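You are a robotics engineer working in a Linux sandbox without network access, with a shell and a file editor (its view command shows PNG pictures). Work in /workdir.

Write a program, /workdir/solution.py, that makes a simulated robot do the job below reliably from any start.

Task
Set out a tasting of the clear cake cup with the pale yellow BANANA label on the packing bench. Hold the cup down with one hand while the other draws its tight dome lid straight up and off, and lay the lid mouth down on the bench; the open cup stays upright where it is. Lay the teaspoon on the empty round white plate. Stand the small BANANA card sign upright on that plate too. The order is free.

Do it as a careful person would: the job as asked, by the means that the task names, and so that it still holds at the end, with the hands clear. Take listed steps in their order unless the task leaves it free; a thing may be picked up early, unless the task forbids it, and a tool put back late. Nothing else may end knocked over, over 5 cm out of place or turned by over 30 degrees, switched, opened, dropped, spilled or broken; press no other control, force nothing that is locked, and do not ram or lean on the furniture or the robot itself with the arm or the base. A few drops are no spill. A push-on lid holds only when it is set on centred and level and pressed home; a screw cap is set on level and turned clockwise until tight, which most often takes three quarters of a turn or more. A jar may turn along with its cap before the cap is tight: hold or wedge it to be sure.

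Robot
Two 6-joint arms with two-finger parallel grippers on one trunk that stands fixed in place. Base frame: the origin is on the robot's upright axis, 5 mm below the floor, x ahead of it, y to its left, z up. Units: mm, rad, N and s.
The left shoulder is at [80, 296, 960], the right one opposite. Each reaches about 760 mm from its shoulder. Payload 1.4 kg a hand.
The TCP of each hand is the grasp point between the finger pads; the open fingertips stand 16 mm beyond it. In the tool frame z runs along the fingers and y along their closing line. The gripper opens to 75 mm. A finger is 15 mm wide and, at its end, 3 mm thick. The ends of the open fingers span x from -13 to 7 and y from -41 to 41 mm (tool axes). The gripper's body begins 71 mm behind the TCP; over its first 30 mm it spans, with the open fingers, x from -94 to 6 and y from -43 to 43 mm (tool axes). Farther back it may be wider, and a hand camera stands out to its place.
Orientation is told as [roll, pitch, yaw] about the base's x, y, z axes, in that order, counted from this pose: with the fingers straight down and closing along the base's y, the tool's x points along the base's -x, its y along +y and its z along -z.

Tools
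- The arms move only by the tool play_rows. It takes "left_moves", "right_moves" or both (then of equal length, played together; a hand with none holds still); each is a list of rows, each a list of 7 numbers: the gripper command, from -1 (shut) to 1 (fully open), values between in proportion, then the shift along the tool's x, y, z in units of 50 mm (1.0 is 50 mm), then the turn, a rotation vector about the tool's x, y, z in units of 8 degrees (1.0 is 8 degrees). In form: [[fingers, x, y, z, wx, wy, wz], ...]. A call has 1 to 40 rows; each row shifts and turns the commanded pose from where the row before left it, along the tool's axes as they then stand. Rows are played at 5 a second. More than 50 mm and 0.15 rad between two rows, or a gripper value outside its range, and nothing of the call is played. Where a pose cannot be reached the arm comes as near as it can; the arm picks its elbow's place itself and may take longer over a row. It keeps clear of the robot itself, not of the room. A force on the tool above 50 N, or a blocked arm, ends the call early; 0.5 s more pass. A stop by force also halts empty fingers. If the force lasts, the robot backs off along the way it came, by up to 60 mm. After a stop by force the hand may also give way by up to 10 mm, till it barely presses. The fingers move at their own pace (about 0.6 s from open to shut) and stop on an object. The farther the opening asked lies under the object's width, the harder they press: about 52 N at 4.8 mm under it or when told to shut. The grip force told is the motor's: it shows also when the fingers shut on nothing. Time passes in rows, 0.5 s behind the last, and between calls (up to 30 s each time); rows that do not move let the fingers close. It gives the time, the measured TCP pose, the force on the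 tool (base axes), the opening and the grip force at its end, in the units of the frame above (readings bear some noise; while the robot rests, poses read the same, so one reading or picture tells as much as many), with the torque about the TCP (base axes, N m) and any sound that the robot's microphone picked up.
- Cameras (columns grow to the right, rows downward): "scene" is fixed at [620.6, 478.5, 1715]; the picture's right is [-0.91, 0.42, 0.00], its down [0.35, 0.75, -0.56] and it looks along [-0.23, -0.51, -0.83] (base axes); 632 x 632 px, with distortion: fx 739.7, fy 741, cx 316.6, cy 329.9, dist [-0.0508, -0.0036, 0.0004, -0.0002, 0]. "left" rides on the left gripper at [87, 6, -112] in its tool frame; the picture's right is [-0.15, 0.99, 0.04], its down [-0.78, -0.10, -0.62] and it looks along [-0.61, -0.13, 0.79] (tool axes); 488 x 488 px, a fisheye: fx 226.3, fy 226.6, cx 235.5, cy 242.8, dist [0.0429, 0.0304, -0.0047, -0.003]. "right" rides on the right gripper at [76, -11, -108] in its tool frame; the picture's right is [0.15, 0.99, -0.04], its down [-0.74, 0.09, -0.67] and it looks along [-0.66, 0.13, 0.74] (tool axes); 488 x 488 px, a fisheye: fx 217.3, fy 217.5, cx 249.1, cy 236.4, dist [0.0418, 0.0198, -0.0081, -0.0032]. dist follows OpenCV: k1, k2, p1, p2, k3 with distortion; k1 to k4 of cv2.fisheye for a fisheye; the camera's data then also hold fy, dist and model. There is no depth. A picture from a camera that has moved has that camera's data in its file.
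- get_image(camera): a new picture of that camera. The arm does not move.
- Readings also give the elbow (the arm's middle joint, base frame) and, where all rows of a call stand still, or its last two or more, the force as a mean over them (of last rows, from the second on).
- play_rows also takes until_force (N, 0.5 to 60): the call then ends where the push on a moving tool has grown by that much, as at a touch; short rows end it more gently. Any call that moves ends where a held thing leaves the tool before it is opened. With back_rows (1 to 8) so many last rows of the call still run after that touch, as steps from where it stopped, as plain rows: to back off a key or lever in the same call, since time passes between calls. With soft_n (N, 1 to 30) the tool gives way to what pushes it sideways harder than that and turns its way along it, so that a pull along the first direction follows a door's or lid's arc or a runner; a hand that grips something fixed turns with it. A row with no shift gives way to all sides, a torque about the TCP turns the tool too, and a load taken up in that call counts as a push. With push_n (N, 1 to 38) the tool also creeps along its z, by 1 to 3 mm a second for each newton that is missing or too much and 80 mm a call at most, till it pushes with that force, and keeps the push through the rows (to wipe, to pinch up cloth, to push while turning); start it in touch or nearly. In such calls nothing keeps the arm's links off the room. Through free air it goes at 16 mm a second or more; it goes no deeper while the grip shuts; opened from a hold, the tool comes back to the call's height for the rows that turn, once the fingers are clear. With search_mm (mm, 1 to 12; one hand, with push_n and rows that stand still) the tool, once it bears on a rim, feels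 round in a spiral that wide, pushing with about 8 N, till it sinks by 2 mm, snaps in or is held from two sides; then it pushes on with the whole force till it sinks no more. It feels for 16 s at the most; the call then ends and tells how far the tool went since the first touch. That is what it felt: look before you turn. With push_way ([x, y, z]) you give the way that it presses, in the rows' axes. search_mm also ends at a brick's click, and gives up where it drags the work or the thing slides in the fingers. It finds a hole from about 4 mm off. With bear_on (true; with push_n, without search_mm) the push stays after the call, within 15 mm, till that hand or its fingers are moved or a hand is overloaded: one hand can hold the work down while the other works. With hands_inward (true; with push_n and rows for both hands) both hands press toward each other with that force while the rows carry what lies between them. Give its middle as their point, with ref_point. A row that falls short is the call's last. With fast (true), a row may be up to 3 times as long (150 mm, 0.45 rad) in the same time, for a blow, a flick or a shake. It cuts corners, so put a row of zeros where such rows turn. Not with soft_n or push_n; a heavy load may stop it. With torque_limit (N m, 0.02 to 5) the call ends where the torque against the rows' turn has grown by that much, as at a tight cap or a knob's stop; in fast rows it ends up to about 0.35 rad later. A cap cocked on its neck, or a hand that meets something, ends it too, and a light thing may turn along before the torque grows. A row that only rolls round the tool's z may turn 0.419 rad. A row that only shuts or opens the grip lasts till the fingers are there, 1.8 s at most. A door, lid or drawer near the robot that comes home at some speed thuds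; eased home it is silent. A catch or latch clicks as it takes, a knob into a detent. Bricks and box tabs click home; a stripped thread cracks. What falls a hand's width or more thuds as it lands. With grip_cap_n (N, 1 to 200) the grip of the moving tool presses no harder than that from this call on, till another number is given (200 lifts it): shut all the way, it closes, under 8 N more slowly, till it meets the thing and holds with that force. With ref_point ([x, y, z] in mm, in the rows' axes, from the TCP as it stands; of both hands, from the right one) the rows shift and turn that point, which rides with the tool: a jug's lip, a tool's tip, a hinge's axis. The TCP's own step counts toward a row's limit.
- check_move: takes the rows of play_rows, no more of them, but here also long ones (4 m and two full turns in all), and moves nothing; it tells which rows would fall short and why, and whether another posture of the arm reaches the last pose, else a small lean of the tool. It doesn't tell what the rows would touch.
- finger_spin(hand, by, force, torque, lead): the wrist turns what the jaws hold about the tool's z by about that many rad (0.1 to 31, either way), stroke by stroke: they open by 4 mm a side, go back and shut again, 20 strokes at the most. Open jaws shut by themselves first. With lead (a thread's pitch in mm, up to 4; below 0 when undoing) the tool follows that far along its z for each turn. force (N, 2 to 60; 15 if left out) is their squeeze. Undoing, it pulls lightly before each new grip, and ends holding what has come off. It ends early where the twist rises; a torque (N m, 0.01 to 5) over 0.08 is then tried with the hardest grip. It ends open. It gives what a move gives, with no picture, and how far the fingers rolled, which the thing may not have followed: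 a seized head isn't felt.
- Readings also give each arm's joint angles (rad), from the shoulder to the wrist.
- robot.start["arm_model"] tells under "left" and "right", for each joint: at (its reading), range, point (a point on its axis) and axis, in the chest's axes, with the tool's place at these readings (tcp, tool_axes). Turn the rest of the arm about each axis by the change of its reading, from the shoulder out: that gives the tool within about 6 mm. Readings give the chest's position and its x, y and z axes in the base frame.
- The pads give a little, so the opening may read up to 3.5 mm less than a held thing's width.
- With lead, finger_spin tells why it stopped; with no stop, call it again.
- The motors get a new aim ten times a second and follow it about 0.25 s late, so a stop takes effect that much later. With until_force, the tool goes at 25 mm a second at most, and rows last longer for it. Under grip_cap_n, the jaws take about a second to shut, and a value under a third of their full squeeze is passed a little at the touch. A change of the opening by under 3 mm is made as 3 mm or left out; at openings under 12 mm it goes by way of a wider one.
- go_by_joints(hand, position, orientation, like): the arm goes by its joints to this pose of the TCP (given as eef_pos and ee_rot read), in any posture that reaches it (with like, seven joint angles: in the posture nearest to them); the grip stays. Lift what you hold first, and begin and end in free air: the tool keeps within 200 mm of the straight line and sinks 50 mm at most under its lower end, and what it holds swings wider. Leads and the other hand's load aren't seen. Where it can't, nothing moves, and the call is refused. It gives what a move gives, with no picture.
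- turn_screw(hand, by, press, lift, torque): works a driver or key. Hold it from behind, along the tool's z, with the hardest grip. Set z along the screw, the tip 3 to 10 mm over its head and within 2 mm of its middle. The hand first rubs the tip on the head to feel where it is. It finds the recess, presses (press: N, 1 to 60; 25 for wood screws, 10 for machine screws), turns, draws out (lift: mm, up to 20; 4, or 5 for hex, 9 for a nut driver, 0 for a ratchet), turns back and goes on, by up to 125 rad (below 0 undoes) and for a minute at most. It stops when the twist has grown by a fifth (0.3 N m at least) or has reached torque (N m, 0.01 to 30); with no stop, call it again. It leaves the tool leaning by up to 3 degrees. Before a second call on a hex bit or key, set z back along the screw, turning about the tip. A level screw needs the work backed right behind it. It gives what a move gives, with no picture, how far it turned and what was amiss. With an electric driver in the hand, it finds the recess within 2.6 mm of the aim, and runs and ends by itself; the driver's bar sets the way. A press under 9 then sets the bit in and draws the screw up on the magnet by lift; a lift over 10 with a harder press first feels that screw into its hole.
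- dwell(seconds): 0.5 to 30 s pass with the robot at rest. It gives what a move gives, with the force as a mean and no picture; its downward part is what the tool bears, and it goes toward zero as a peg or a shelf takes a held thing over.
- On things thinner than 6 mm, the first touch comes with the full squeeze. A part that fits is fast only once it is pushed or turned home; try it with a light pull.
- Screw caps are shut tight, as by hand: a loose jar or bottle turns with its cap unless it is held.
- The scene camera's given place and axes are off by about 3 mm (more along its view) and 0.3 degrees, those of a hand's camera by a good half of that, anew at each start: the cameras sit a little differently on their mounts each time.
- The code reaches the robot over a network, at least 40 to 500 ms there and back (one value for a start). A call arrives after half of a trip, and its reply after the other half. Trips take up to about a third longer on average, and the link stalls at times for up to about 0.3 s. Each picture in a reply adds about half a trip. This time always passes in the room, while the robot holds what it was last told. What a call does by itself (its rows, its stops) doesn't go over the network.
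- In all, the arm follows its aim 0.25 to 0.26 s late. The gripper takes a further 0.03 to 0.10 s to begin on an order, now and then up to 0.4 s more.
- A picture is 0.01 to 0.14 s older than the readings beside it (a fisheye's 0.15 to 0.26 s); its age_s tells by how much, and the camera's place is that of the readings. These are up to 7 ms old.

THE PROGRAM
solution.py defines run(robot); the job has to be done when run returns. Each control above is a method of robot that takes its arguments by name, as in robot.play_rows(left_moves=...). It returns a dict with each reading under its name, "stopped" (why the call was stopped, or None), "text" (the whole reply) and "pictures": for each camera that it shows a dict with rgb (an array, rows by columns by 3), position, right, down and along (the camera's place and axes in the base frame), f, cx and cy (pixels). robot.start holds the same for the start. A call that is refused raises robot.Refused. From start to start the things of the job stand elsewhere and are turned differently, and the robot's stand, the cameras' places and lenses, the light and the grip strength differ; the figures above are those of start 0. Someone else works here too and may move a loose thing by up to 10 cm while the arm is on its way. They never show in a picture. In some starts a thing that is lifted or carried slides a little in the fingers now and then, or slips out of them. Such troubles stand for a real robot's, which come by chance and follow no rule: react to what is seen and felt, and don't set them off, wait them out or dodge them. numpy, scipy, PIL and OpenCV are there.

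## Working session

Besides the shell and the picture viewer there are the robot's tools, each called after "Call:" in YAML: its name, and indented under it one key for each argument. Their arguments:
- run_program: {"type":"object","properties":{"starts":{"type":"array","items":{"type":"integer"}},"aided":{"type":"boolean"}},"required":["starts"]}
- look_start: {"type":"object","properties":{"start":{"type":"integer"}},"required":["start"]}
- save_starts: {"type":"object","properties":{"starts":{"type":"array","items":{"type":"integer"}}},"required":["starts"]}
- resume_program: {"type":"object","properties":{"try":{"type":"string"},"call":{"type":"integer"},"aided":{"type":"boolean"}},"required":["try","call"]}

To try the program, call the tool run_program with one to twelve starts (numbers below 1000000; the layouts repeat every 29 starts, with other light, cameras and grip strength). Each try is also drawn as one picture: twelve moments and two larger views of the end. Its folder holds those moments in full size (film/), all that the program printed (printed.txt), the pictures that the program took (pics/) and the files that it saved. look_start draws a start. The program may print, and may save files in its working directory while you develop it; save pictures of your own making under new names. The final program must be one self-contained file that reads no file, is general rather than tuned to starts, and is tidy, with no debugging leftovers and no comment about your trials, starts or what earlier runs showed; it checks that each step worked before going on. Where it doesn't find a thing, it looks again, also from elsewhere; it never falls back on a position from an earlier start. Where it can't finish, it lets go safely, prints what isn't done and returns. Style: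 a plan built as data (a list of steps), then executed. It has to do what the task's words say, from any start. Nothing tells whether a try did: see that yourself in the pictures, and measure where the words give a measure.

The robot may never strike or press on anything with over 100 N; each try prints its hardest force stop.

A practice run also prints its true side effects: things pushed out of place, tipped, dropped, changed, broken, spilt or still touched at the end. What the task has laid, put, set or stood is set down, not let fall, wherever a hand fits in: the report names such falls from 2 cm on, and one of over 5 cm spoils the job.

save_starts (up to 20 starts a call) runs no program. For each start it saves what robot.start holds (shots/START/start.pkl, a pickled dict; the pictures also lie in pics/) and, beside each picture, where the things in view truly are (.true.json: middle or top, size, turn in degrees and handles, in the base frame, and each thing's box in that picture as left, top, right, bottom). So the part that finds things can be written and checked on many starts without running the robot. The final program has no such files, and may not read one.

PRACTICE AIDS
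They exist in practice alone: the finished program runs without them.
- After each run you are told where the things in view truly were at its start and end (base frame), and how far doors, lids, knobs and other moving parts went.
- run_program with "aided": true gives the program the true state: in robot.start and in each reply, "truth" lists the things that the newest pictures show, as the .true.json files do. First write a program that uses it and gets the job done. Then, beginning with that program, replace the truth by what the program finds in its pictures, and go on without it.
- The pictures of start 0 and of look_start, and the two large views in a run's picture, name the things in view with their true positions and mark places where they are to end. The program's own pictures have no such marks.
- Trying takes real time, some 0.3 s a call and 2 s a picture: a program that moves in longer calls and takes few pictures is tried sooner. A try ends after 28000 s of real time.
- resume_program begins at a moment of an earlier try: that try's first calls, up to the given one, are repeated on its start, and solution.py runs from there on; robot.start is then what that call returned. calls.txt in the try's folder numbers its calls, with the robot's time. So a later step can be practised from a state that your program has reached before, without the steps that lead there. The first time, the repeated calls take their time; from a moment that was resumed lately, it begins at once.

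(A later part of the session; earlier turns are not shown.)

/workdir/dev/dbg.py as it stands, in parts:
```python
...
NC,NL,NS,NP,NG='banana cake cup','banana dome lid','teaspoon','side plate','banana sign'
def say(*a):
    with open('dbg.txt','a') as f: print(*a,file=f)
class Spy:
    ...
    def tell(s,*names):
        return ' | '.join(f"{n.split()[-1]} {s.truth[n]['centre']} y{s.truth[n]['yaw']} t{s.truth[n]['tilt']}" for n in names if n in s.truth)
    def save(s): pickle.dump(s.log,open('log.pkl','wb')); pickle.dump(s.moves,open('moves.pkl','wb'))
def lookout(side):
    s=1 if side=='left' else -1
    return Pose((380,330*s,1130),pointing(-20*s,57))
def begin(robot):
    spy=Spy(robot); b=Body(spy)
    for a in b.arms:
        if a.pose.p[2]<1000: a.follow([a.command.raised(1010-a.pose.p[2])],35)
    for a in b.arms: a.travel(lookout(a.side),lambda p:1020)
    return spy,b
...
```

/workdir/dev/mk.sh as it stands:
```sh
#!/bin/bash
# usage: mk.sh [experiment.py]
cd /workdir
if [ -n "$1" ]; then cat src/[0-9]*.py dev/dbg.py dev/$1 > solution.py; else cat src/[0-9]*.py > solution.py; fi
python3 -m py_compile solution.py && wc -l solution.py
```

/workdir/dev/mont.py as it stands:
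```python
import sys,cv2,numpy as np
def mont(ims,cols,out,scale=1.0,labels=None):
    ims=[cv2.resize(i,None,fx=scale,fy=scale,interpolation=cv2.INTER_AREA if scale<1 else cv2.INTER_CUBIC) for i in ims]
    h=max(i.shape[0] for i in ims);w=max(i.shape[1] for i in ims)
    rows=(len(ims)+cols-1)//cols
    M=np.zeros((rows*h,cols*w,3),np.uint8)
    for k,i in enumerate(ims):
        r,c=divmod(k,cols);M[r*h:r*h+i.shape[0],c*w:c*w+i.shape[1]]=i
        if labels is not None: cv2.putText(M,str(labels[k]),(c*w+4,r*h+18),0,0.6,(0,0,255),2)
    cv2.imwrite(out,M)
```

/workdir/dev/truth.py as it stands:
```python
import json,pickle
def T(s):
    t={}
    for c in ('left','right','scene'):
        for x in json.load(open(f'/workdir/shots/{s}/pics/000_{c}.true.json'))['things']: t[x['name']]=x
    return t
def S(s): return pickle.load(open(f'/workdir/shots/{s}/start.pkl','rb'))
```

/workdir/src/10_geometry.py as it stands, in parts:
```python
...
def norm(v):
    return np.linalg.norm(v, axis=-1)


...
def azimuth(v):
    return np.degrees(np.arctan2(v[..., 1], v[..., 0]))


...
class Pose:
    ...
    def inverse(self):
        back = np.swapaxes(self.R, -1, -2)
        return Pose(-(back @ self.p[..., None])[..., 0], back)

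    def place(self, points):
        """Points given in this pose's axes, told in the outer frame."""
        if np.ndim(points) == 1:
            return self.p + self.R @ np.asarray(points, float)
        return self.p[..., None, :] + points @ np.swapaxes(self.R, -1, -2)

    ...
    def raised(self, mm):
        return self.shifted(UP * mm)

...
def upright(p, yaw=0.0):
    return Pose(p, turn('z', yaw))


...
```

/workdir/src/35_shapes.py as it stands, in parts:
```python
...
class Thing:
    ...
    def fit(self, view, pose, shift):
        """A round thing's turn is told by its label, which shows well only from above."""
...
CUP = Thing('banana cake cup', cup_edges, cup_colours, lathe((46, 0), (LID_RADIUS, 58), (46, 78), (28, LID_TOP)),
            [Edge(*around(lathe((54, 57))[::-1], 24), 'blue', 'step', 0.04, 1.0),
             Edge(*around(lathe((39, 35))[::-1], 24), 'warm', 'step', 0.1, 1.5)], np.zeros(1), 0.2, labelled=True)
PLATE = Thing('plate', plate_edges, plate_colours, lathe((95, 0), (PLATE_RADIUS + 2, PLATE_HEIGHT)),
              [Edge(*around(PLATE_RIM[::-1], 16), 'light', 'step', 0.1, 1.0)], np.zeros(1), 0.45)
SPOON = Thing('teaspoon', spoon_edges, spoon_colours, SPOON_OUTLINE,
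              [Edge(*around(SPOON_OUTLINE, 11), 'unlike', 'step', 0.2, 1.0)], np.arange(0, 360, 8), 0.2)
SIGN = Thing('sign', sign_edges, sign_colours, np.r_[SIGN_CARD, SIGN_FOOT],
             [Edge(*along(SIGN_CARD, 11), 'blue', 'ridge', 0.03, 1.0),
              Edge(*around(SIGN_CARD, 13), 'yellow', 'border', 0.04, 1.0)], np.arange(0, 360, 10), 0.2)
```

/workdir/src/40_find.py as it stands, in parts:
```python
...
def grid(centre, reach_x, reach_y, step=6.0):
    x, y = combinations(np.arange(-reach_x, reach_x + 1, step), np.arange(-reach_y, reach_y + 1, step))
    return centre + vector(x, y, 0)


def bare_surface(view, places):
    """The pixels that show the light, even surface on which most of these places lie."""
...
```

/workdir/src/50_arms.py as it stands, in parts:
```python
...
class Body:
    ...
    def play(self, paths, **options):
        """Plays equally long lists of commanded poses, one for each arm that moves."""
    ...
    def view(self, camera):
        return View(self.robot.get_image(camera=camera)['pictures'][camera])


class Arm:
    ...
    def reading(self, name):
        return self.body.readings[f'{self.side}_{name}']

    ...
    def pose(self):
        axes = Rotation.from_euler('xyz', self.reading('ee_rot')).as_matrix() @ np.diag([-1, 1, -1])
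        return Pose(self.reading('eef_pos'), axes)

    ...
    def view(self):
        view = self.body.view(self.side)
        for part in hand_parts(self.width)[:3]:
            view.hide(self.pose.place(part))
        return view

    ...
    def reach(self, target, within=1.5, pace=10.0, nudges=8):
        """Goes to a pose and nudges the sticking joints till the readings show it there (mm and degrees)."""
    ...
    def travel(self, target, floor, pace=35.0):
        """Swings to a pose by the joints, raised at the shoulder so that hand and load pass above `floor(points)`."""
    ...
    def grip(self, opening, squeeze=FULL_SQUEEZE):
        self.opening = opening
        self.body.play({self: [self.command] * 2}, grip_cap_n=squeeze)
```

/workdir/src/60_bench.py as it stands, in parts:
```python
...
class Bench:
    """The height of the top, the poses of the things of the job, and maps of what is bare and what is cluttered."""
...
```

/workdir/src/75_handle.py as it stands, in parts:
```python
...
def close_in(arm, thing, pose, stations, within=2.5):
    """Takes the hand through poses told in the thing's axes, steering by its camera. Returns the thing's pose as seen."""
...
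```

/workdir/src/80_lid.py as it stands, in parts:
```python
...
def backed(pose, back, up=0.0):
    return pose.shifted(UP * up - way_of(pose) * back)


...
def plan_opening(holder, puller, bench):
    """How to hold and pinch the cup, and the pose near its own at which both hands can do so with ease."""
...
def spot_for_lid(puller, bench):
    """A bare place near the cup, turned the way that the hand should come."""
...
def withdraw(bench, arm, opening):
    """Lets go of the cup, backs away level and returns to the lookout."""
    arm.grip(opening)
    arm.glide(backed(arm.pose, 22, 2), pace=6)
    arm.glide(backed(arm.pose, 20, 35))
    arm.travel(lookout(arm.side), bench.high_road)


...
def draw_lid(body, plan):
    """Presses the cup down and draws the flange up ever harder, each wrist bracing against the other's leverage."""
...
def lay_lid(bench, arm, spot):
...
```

View /workdir/dev/z.png

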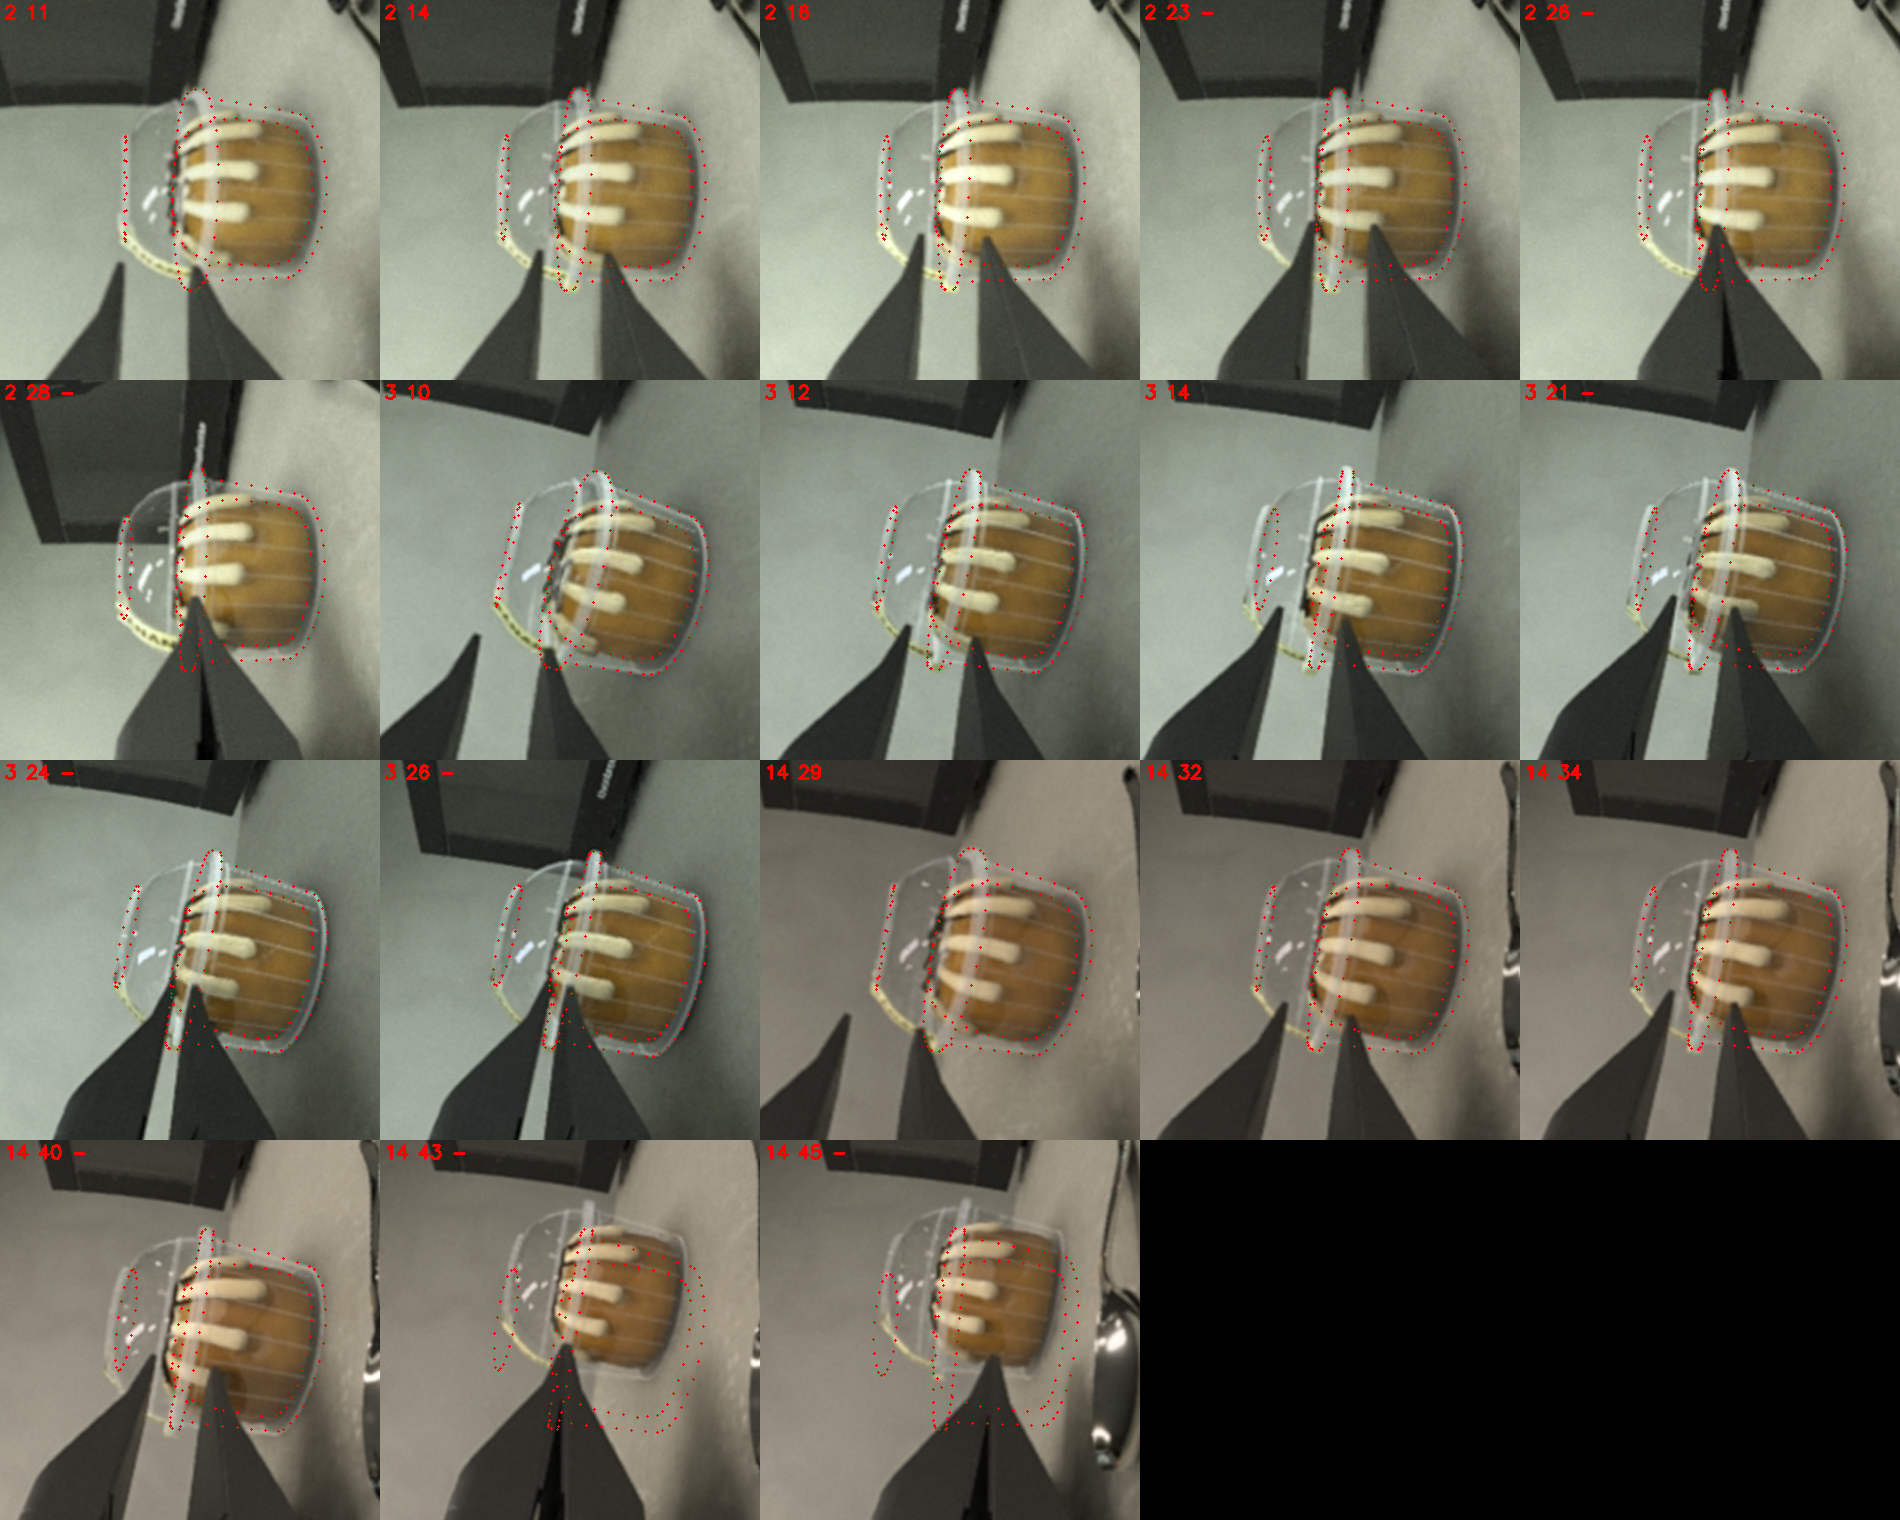

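```bash
cd /workdir; for r in 005 006 007 008 009; do echo "== $r"; cut -c1-170 runs/${r}_start0/printed.txt | tail -22; done; python3 - <<'E'
exec(open('/workdir/dev/sol.py').read())
print(TR(0)['small banana cake'])
E
```

```text
== 005
t15.7 left cmd[497.5 252.2 945. ] err[-1.4  0.2  4.9] rerr[-0.2 -0.6 -0. ] F[-2.1, -0.5, 0.5] w66.0 g19.7 
t18.3 left cmd[497.5 252.2 970. ] err[-3.   0.7 -7.4] rerr[-0.   1.1  0.3] F[-1.9, -1.2, -1.6] w62.1 g17.6 
     banana cake cup [520.0, 221.0, 940.0] yaw -93.0 tilt 9 [901.0, 978.0]
     banana cake cup [526.0, 219.0, 933.0] yaw -93.0 tilt 0 [904.0, 961.0]
[-0.384, 0.681, 0.0, 1.054, 1.515, 0.845, 1.407]
t26.7 left cmd[506.6 291.4 945. ] err[1.2 2.5 2.9] rerr[ 0.5 -0.5 -0.1] F[3.5, 1.7, 1.9] w75.0 g0.1 
t29.8 left cmd[518.2 248.  945. ] err[-0.2  2.  -3.6] rerr[ 0.1  0.6 -0.1] F[7.2, 4.1, -0.3] w75.0 g0.1 
     banana cake cup [532.0, 212.0, 933.0] yaw -88.0 tilt 0 [904.0, 961.0]
t36.5 left cmd[518.2 248.  945. ] err[-0.2  1.8 -3.4] rerr[ 0.2  0.5 -0.1] F[2.2, 2.2, -0.7] w0.5 g0.0 
t38.4 left cmd[518.2 248.  945. ] err[-0.2  1.8 -3.4] rerr[ 0.2  0.5 -0.1] F[2.8, 1.7, 0.1] w0.5 g0.1 
t40.4 left cmd[518.2 248.  970. ] err[-1.1  1.4 -7.3] rerr[ 0.1  0.9 -0. ] F[2.5, 2.0, -1.6] w0.5 g0.1 
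     banana cake cup [542.0, 194.0, 933.0] yaw -92.0 tilt 0 [904.0, 961.0]
     banana cake cup [542.0, 194.0, 933.0] yaw -92.0 tilt 0 [904.0, 961.0]
[-0.33, 0.845, 0.0, 0.916, 1.522, 0.846, 1.349]
t48.2 left cmd[544.6 269.  945. ] err[-17.   10.5 -19.6] rerr[ 0.2 -1.7 11.4] F[3.7, 5.8, 7.5] w74.5 g0.1 
t51.3 left cmd[543. 224. 945.] err[ -8.1  18.  -22.2] rerr[ 2.  -2.2 12.1] F[7.3, 8.0, 6.8] w74.8 g0.0 
     banana cake cup [542.0, 194.0, 933.0] yaw -92.0 tilt 0 [904.0, 961.0]
t58.0 left cmd[543. 224. 945.] err[-10.   11.  -20.9] rerr[ 0.7 -1.9 11.9] F[-1.3, 1.8, 6.2] w0.0 g0.6 
t59.8 left cmd[543. 224. 945.] err[-10.   11.  -20.9] rerr[ 0.7 -1.9 11.9] F[-0.5, 3.1, 6.0] w0.0 g0.8 
t61.9 left cmd[543. 224. 970.] err[-13.1   5.4 -36.8] rerr[ 0.6 -0.3 11.2] F[-3.8, -1.3, -0.6] w0.0 g0.0 
     banana cake cup [553.0, 180.0, 933.0] yaw -96.0 tilt 0 [905.0, 961.0]
     banana cake cup [553.0, 179.0, 933.0] yaw -95.0 tilt 0 [905.0, 961.0]
== 006
     banana cake cup [522.0, 219.0, 942.0] yaw -94.0 tilt 13 [901.0, 984.0]
     banana dome lid [527.0, 229.0, 988.0] yaw -94.0 tilt 13 [954.0, 1022.0]
t33.7 right cmd[ 478.6  178.6 1002. ] err[ 3.9  0.2 -6.3] rerr[ 0.2 -0.2 -0.3] F[-0.4, -0.3, -3.1] w4.8 g10.9 
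t33.7 left cmd[495.5 255.7 941. ] err[-0.9  0.2  4.9] rerr[-0.  -0.7 -0.2] F[-3.0, 0.5, 1.1] w59.1 g11.2 
     banana cake cup [522.0, 219.0, 942.0] yaw -94.0 tilt 13 [901.0, 983.0]
     banana dome lid [527.0, 228.0, 988.0] yaw -94.0 tilt 13 [954.0, 1021.0]
t34.8 right cmd[ 478.6  178.6 1010. ] err[  3.1  -0.9 -14.2] rerr[-0.4  0.4 -0.4] F[0.8, 0.4, -2.5] w4.8 g11.2 
t34.8 left cmd[495.5 255.7 941. ] err[-1.3 -0.6  4.6] rerr[-0.1 -0.6 -0.2] F[-2.1, -0.8, 0.6] w58.9 g10.5 
     banana cake cup [522.0, 218.0, 942.0] yaw -95.0 tilt 13 [901.0, 983.0]
     banana dome lid [526.0, 227.0, 988.0] yaw -95.0 tilt 13 [954.0, 1021.0]
t35.8 right cmd[ 478.6  178.6 1018. ] err[  2.4  -1.7 -21. ] rerr[-1.3  1.4 -0.4] F[2.3, 3.4, -2.9] w4.8 g10.7 
t35.8 left cmd[495.5 255.7 941. ] err[-2.  -1.6  4.7] rerr[-0.2 -0.5 -0.4] F[-2.5, -1.5, 0.2] w58.9 g10.5 
     banana cake cup [521.0, 217.0, 942.0] yaw -95.0 tilt 13 [901.0, 984.0]
     banana dome lid [525.0, 226.0, 988.0] yaw -95.0 tilt 13 [954.0, 1022.0]
t36.9 right cmd[ 478.6  178.6 1026. ] err[  0.2  -1.7 -26.4] rerr[-2.   1.9 -0.4] F[0.7, -0.8, -3.9] w4.6 g9.5 
t36.9 left cmd[495.5 255.7 941. ] err[-3.  -1.9  4.5] rerr[-0.3 -0.2 -0.4] F[-3.4, -1.7, 0.7] w58.7 g9.2 
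     banana cake cup [520.0, 215.0, 944.0] yaw -95.0 tilt 15 [902.0, 986.0]
     banana dome lid [523.0, 226.0, 989.0] yaw -95.0 tilt 15 [955.0, 1024.0]
t38.6 right cmd[ 478.6  178.6 1034. ] err[  0.3  -2.4 -28.9] rerr[-2.4  2.3 -0.3] F[-2.2, -1.4, -4.6] w3.9 g9.4 
t38.6 left cmd[495.5 255.7 941. ] err[-3.3 -3.4  5.3] rerr[-0.8 -0.2 -0.5] F[-1.7, -0.2, 1.0] w57.5 g9.6 
     banana cake cup [520.0, 212.0, 949.0] yaw -95.0 tilt 19 [906.0, 992.0]
     banana dome lid [522.0, 228.0, 993.0] yaw -95.0 tilt 19 [957.0, 1029.0]
== 007
     banana cake cup [536.0, 217.0, 993.0] yaw -89.0 tilt 28 [942.0, 1045.0]
     banana dome lid [539.0, 239.0, 1034.0] yaw -90.0 tilt 28 [989.0, 1080.0]
t45.3 left cmd[474.6 263.1 877.5] err[16.4 -0.1 39.2] rerr[-0.8 -7.2 -0.7] F[-0.6, -0.8, 11.7] w0.0 g12.9 
t46.6 right cmd[ 489.8  183.  1112.3] err[  8.    2.7 -44.7] rerr[-5.4  4.6 -0.6] F[-0.5, -1.1, -1.7] w0.7 g50.7 
    dq [ 0.3 -1.6  0.  -1.4 -4.1 -0.   0.9] [-0.1, 0.04, 0.04] []
     banana cake cup [539.0, 220.0, 1018.0] yaw -90.0 tilt 26 [969.0, 1067.0]
     banana dome lid [541.0, 241.0, 1060.0] yaw -91.0 tilt 26 [1017.0, 1103.0]
t47.8 left cmd[471.6 264.1 868.7] err[19.8 -1.4 46.7] rerr[-1.1 -8.3 -1. ] F[-4.2, -0.3, 15.4] w0.0 g13.1 
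t49.1 right cmd[ 491.1  184.3 1133.2] err[  8.2   2.8 -41.4] rerr[-4.9  3.9 -0.5] F[-4.5, -4.1, 0.9] w0.7 g51.1 
    dq [ 0.4 -1.4  0.  -1.6 -3.2  0.2  0.9] [-0.13, 0.12, 0.02] []
     banana cake cup [542.0, 224.0, 1046.0] yaw -91.0 tilt 24 [999.0, 1093.0]
     banana dome lid [542.0, 243.0, 1089.0] yaw -91.0 tilt 24 [1049.0, 1128.0]
t50.5 left cmd[468.6 265.1 859.9] err[22.8 -2.3 54.2] rerr[-1.5 -9.4 -1.1] F[-5.2, -1.7, 17.6] w0.0 g12.7 
t51.7 right cmd[ 492.4  185.5 1154.1] err[  9.6   3.7 -38.2] rerr[-4.7  3.8 -0.6] F[-4.8, -4.5, -0.5] w0.7 g50.4 
    dq [ 0.3 -1.3  0.  -1.5 -3.4  0.1  0.9] [-0.03, 0.03, 0.01] []
     banana cake cup [545.0, 227.0, 1072.0] yaw -91.0 tilt 23 [1026.0, 1119.0]
     banana dome lid [545.0, 245.0, 1116.0] yaw -92.0 tilt 23 [1076.0, 1155.0]
t53.0 left cmd[465.6 266.2 851.1] err[26.1 -2.5 62. ] rerr[ -1.6 -10.4  -1.2] F[-4.9, -1.7, 21.1] w0.0 g13.3 
t54.2 right cmd[ 493.7  186.8 1175. ] err[ 10.    6.4 -39.6] rerr[-4.7  4.  -0.6] F[-4.1, -4.0, -0.3] w0.7 g50.7 
    dq [ 0.2 -1.3  0.  -1.6 -3.3 -0.   0.8] [-0.04, 0.05, 0.01] []
     banana cake cup [547.0, 232.0, 1094.0] yaw -91.0 tilt 21 [1047.0, 1140.0]
     banana dome lid [546.0, 249.0, 1137.0] yaw -92.0 tilt 21 [1098.0, 1177.0]
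== 008
  200 t38.9 z946.9 Fz0.5 w66.9 g48.1 
   t42.5 z946.9 Fz0.5 w66.9 g47.6 
  left tcp[-43.7  -0.3  42.1] az128.3 pitch43.6 roll-0.4 q[52 15 22 38 24] true[512.0, 226.0, 933.0] -98.0 0
  down t43.8 z946.1 Fz3.7 w66.7 g47.5 
  down t44.9 z945.1 Fz4.8 w66.0 g43.6 
  down t46.4 z943.1 Fz6.5 w65.1 g48.8 
  down t47.5 z942.4 Fz8.5 w64.9 g48.7 
  down t48.6 z941.5 Fz10.7 w64.9 g47.3 
  left tcp[-44.7  -0.5  41.9] az128.2 pitch37.4 roll0.4 q[45 53 14 40 37 25] true[520.0, 215.0, 933.0] -99.0 1
  left tcp[-46.6  -1.1  44.6] az125.2 pitch45.2 roll-0.9 q[53 20 34 32 30] true[522.0, 215.0, 933.0] -99.0 0
  left tcp[-43.5  -0.4  42.3] az126.2 pitch45.2 roll-0.2 q[49 21 37 33 31] true[522.0, 215.0, 933.0] -99.0 0
  4 t64.5 z944.9 Fz0.4 w71.3 g2.8 
   t68.2 z944.9 Fz-0.3 w71.3 g3.1 
  12 t69.5 z945.0 Fz0.8 w69.7 g7.7 
   t73.2 z945.0 Fz-0.6 w69.7 g7.5 
  left tcp[-43.6  -0.7  41.6] az127.3 pitch44.9 roll-0.4 q[50 21 37 27 29] true[522.0, 214.0, 933.0] -100.0 0
  down t74.5 z944.3 Fz3.3 w69.7 g7.4 
  down t75.5 z943.2 Fz5.5 w69.7 g7.1 
  down t77.1 z941.0 Fz6.1 w68.5 g11.0 
  down t78.2 z939.7 Fz8.1 w68.3 g9.4 
  down t79.2 z937.9 Fz9.7 w68.1 g8.3 
  left tcp[-45.3  -0.6  38.8] az126.5 pitch37.5 roll-2.3 q[44 86 13 26 35 25] true[530.0, 204.0, 933.0] -100.0 0
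== 009
  4 t22.6 z946.4 Fz0.3 w70.2 g17.2 
  30 t24.0 z946.6 Fz-0.7 w69.0 g29.4 
  right tcp[-64.8   6.9  58.2] az-119.8 pitch6.5 roll1.2 q[67 41  8 31 53 52] true[515.0, 224.0, 933.0] -99.0 0
  right tcp[-67.4   5.5  53.8] az-121.4 pitch-0.6 roll-0.1 q[49 41 13 34 41 29] true[516.0, 225.0, 933.0] -99.0 0
  5 t45.5 z970.7 Fz2.6 w5.8 g6.7 
  200 t46.3 z970.9 Fz1.1 w5.1 g52.0 
  right tcp[-65.8   5.1  60.1] az-120.1 pitch0.3 roll3.5 q[40 35 14 11 35 54] true[517.0, 225.0, 934.0] -98.0 1
  2.0 left t47.9 z946.4 Fz2.9 w67.4 g27.4 
  2.0 right t47.9 z972.4 Fz-1.7 w4.8 g52.0 
  right tcp[-64.9   4.7  60.4] az-121.0 pitch0.2 roll3.6 q[43 37 15  7 31 53] true[517.0, 225.0, 934.0] -98.0 1
  3.5 left t49.4 z946.2 Fz4.5 w67.4 g26.9 
  3.5 right t49.4 z973.8 Fz-0.8 w4.8 g51.6 
  right tcp[-64.4   4.3  60.2] az-121.0 pitch-0.0 roll3.9 q[41 35 14  5 37 51] true[517.0, 225.0, 935.0] -98.0 2
  5.0 left t51.5 z946.0 Fz5.6 w66.7 g29.6 
  5.0 right t51.5 z977.2 Fz-2.0 w4.4 g52.7 
  right tcp[-67.7   4.5  57.9] az-122.4 pitch-5.1 roll3.6 q[43 45 17 38 44 37] true[518.0, 225.0, 937.0] -98.0 5
  6.5 left t53.0 z943.4 Fz6.3 w62.6 g27.9 
  6.5 right t53.0 z1020.4 Fz-0.4 w2.1 g51.8 
  right tcp[-62.6   7.3 108.6] az-120.1 pitch-11.2 roll-1.4 q[64 46 16  5  2  3] true[518.0, 224.0, 933.0] -99.0 0
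     banana cake cup [518.0, 224.0, 933.0] yaw -99.0 tilt 0 [904.0, 961.0]
     banana dome lid [526.0, 231.0, 1014.0] yaw -99.0 tilt 22 [971.0, 1057.0]
[("left joints allow a turn about the tool's z of", [4.014, -0.175]), ("right joints allow a turn about the tool's z of", [0.349, -3.491]), ('heard', 'pop')]
{'name': 'small banana cake', 'centre': [512.0, 226.0, 939.0], 'size': [85.0, 85.0, 61.0], 'yaw': -69.0, 'tilt': 0, 'foot_top_z': [908.0, 969.0], 'box': [265, 475, 348, 561]}
```

```bash
cd /workdir; python3 dev/trk.py 015 2,3 hold :5
```

```text
2 31  q0.41 d [-0.6  3.6 -6.6] [ 2.5 -0.2 -0.9] | az 107 tip [-72.6  -4.1  73.7] dn 44 T [553. 236.] -176.0 0
2 41  q0.35 d [ 0.4  1.3 -3.7] [ 2.  -0.1  0. ] | az 125 tip [-52.8  -1.1  37.1] dn 46 T [553. 236.] -176.0 0
2 51  q0.31 d [ 0.1  1.2 -2.6] [ 1.6  0.  -0.2] | az 125 tip [-37.7  -5.1  33.9] dn 46 T [553. 236.] -176.0 0
2 61  q0.32 d [-0.5  0.4 -2.5] [ 1.9  0.3 -0.7] | az 126 tip [-34.9  -3.4  33.6] dn 46 T [554. 232.] -177.0 0
2 66 - q0.30 d [-0.7 -0.8 -1.9] [ 1.6  0.4 -0.4] | az 130 tip [-32.2  -0.8  33.4] dn 46 T [556. 225.] 178.0 0
3 29  q0.40 d [-1.2  7.1  9.3] [-2.5  7.2  3.2] | az 129 tip [-70.8  -7.2  61. ] dn 44 T [542. 328.] 177.0 4
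3 31  q0.36 d [0.8 4.1 9.7] [-2.5  6.3  2.7] | az 126 tip [-55.5   0.   40.5] dn 46 T [542. 328.] 177.0 4
3 38  q0.35 d [-1.4  6.9 10. ] [-0.9  7.7  1.8] | az 127 tip [-35.3  -1.5  33.9] dn 44 T [542. 328.] 177.0 4
3 43  q0.35 d [-1.3  6.3  9.8] [-0.6  7.8  1.8] | az 126 tip [-31.7   0.4  35.6] dn 45 T [542. 327.] 177.0 4
3 47 - q0.34 d [-2.2  5.  11. ] [-1.3  7.1  1.5] | az 127 tip [-26.7   2.   34.2] dn 47 T [543. 327.] 177.0 4
```

View /workdir/dev/z.png

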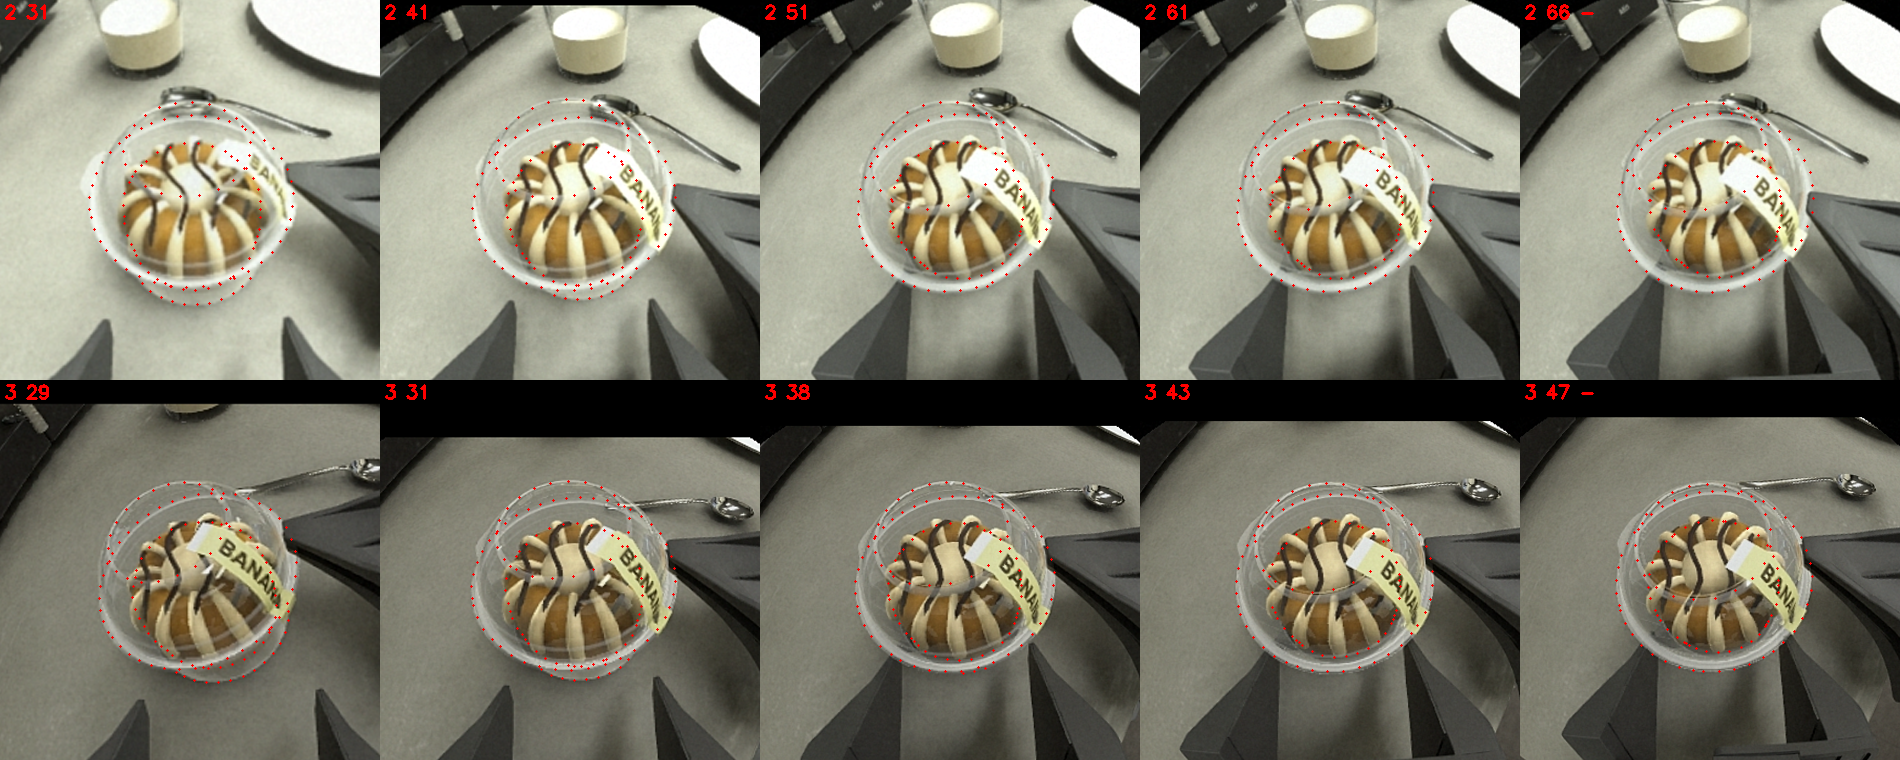

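```bash
cd /workdir; cat > dev/g8.py <<'E'
def run(robot):
    spy,b=begin(robot); b.left.view(); b.right.view()
    try: work(spy,b)
    except Setback as e: say('SETBACK',e)
    spy.save()
def rel(arm,cup,x):
    p=CUP.fit(arm.view(),cup,4).pose; r=p.inverse()@arm.pose; a=azimuth(r.R[:,2]); r=upright((0,0,0),-a)@r
    return 'az %.0f tip %s dn %.0f'%(a,r.place((x,0,16)),-np.degrees(np.arcsin(r.R[2,2])))
def work(spy,b):
    v=b.view('scene')
    bench=Bench(); bench.level=spy.pose(NP).p[2]
    bench.poses={CUP:spy.pose(NC),PLATE:upright(spy.pose(NP).p),SPOON:spy.pose(NS),SIGN:spy.pose(NG)}
    bench.bare=v.at(bare_surface(v,grid(np.array([530,-50,bench.level]),230,570))*v.unhidden,bench.places)
    plan=plan_opening(b.left,b.right,bench); L,R=b.arms; cup0=cup=bench.poses[CUP]; hold=plan.hold
    spot=spot_for_lid(R,bench)
    spy.tag='hold'
    L.travel(cup @ backed(hold, 50, 35), bench.high_road)
    cup = close_in(L, CUP, cup, [backed(hold, 50, 35), backed(hold, 25, 5)])
    cup = close_in(L, CUP, cup, [backed(hold, 14), backed(hold, 8)], within=1.5)
    L.reach(cup @ backed(hold,3), within=1.2, nudges=5); say('at',rel(L,cup,7),spy.tell(NC))
    L.grip(0,4); w0=L.width; say(' w',L.width,L.reading('grip_force'))
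    L.grip(w0-4.5); L.view(); say(' w',L.width,L.reading('grip_force'),spy.tell(NC))
    b.play({L:[L.command]*10}); say(' w',L.width,L.reading('grip_force'),rel(L,cup,7),spy.tell(NC))
    spy.tag='pinch'; cup=cup0; pinch=plan.pinch.raised(-1)
    R.opening=18; R.travel(cup @ backed(pinch, 45, 35), bench.high_road)
    cup = close_in(R, CUP, cup, [backed(pinch, 45, 35), backed(pinch, 25, 3), backed(pinch, 14)],1.5)
    R.reach(cup @ backed(pinch,4), within=1.2, nudges=4); R.reach(cup @ backed(pinch,-5), within=1.2, nudges=2); say('at',rel(R,cup,-3),spy.tell(NC))
    for cap in (5,200): R.grip(0,cap); say(' w',R.width,L.width,L.reading('grip_force'))
    at=R.pose
    spy.tag='pull'; n=len(spy.moves); P=draw_lid(b,plan); R.view(); say('pull',P,R.pose.p-at.p,L.width,R.width,spy.tell(NC,NL))
    say(' ',[(r['left_width'],round(r['left_grip_force']),r['right_width'],round(r['right_eef_pos'][2]-at.p[2])) for k,r in spy.moves[n:]][-7:])
    if norm(np.subtract(spy.truth[NL]['centre'],spy.truth[NC]['centre']))<48.5 and spy.truth[NC]['tilt']>3 or R.width<1: return
    R.reach(at.raised(45),4)
    spy.tag='lay'; lay_lid(bench,R,spot.raised(cup.p[2]-bench.level))
    say([(t['centre'][2]-bench.level-18.5,t['tilt']) for t in [e['truth'][NL] for e in spy.log[-6:]]],spy.pose(NL).p-spot.p)
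    spy.tag='end'; L.view(); withdraw(bench,L,75)
    for a in b.arms: a.travel(lookout(a.side),bench.high_road)
    b.view('scene'); L.view(); R.view(); say(spy.tell(NC,NL))
E
dev/mk.sh g8.py
```

```text
1188 solution.py
```

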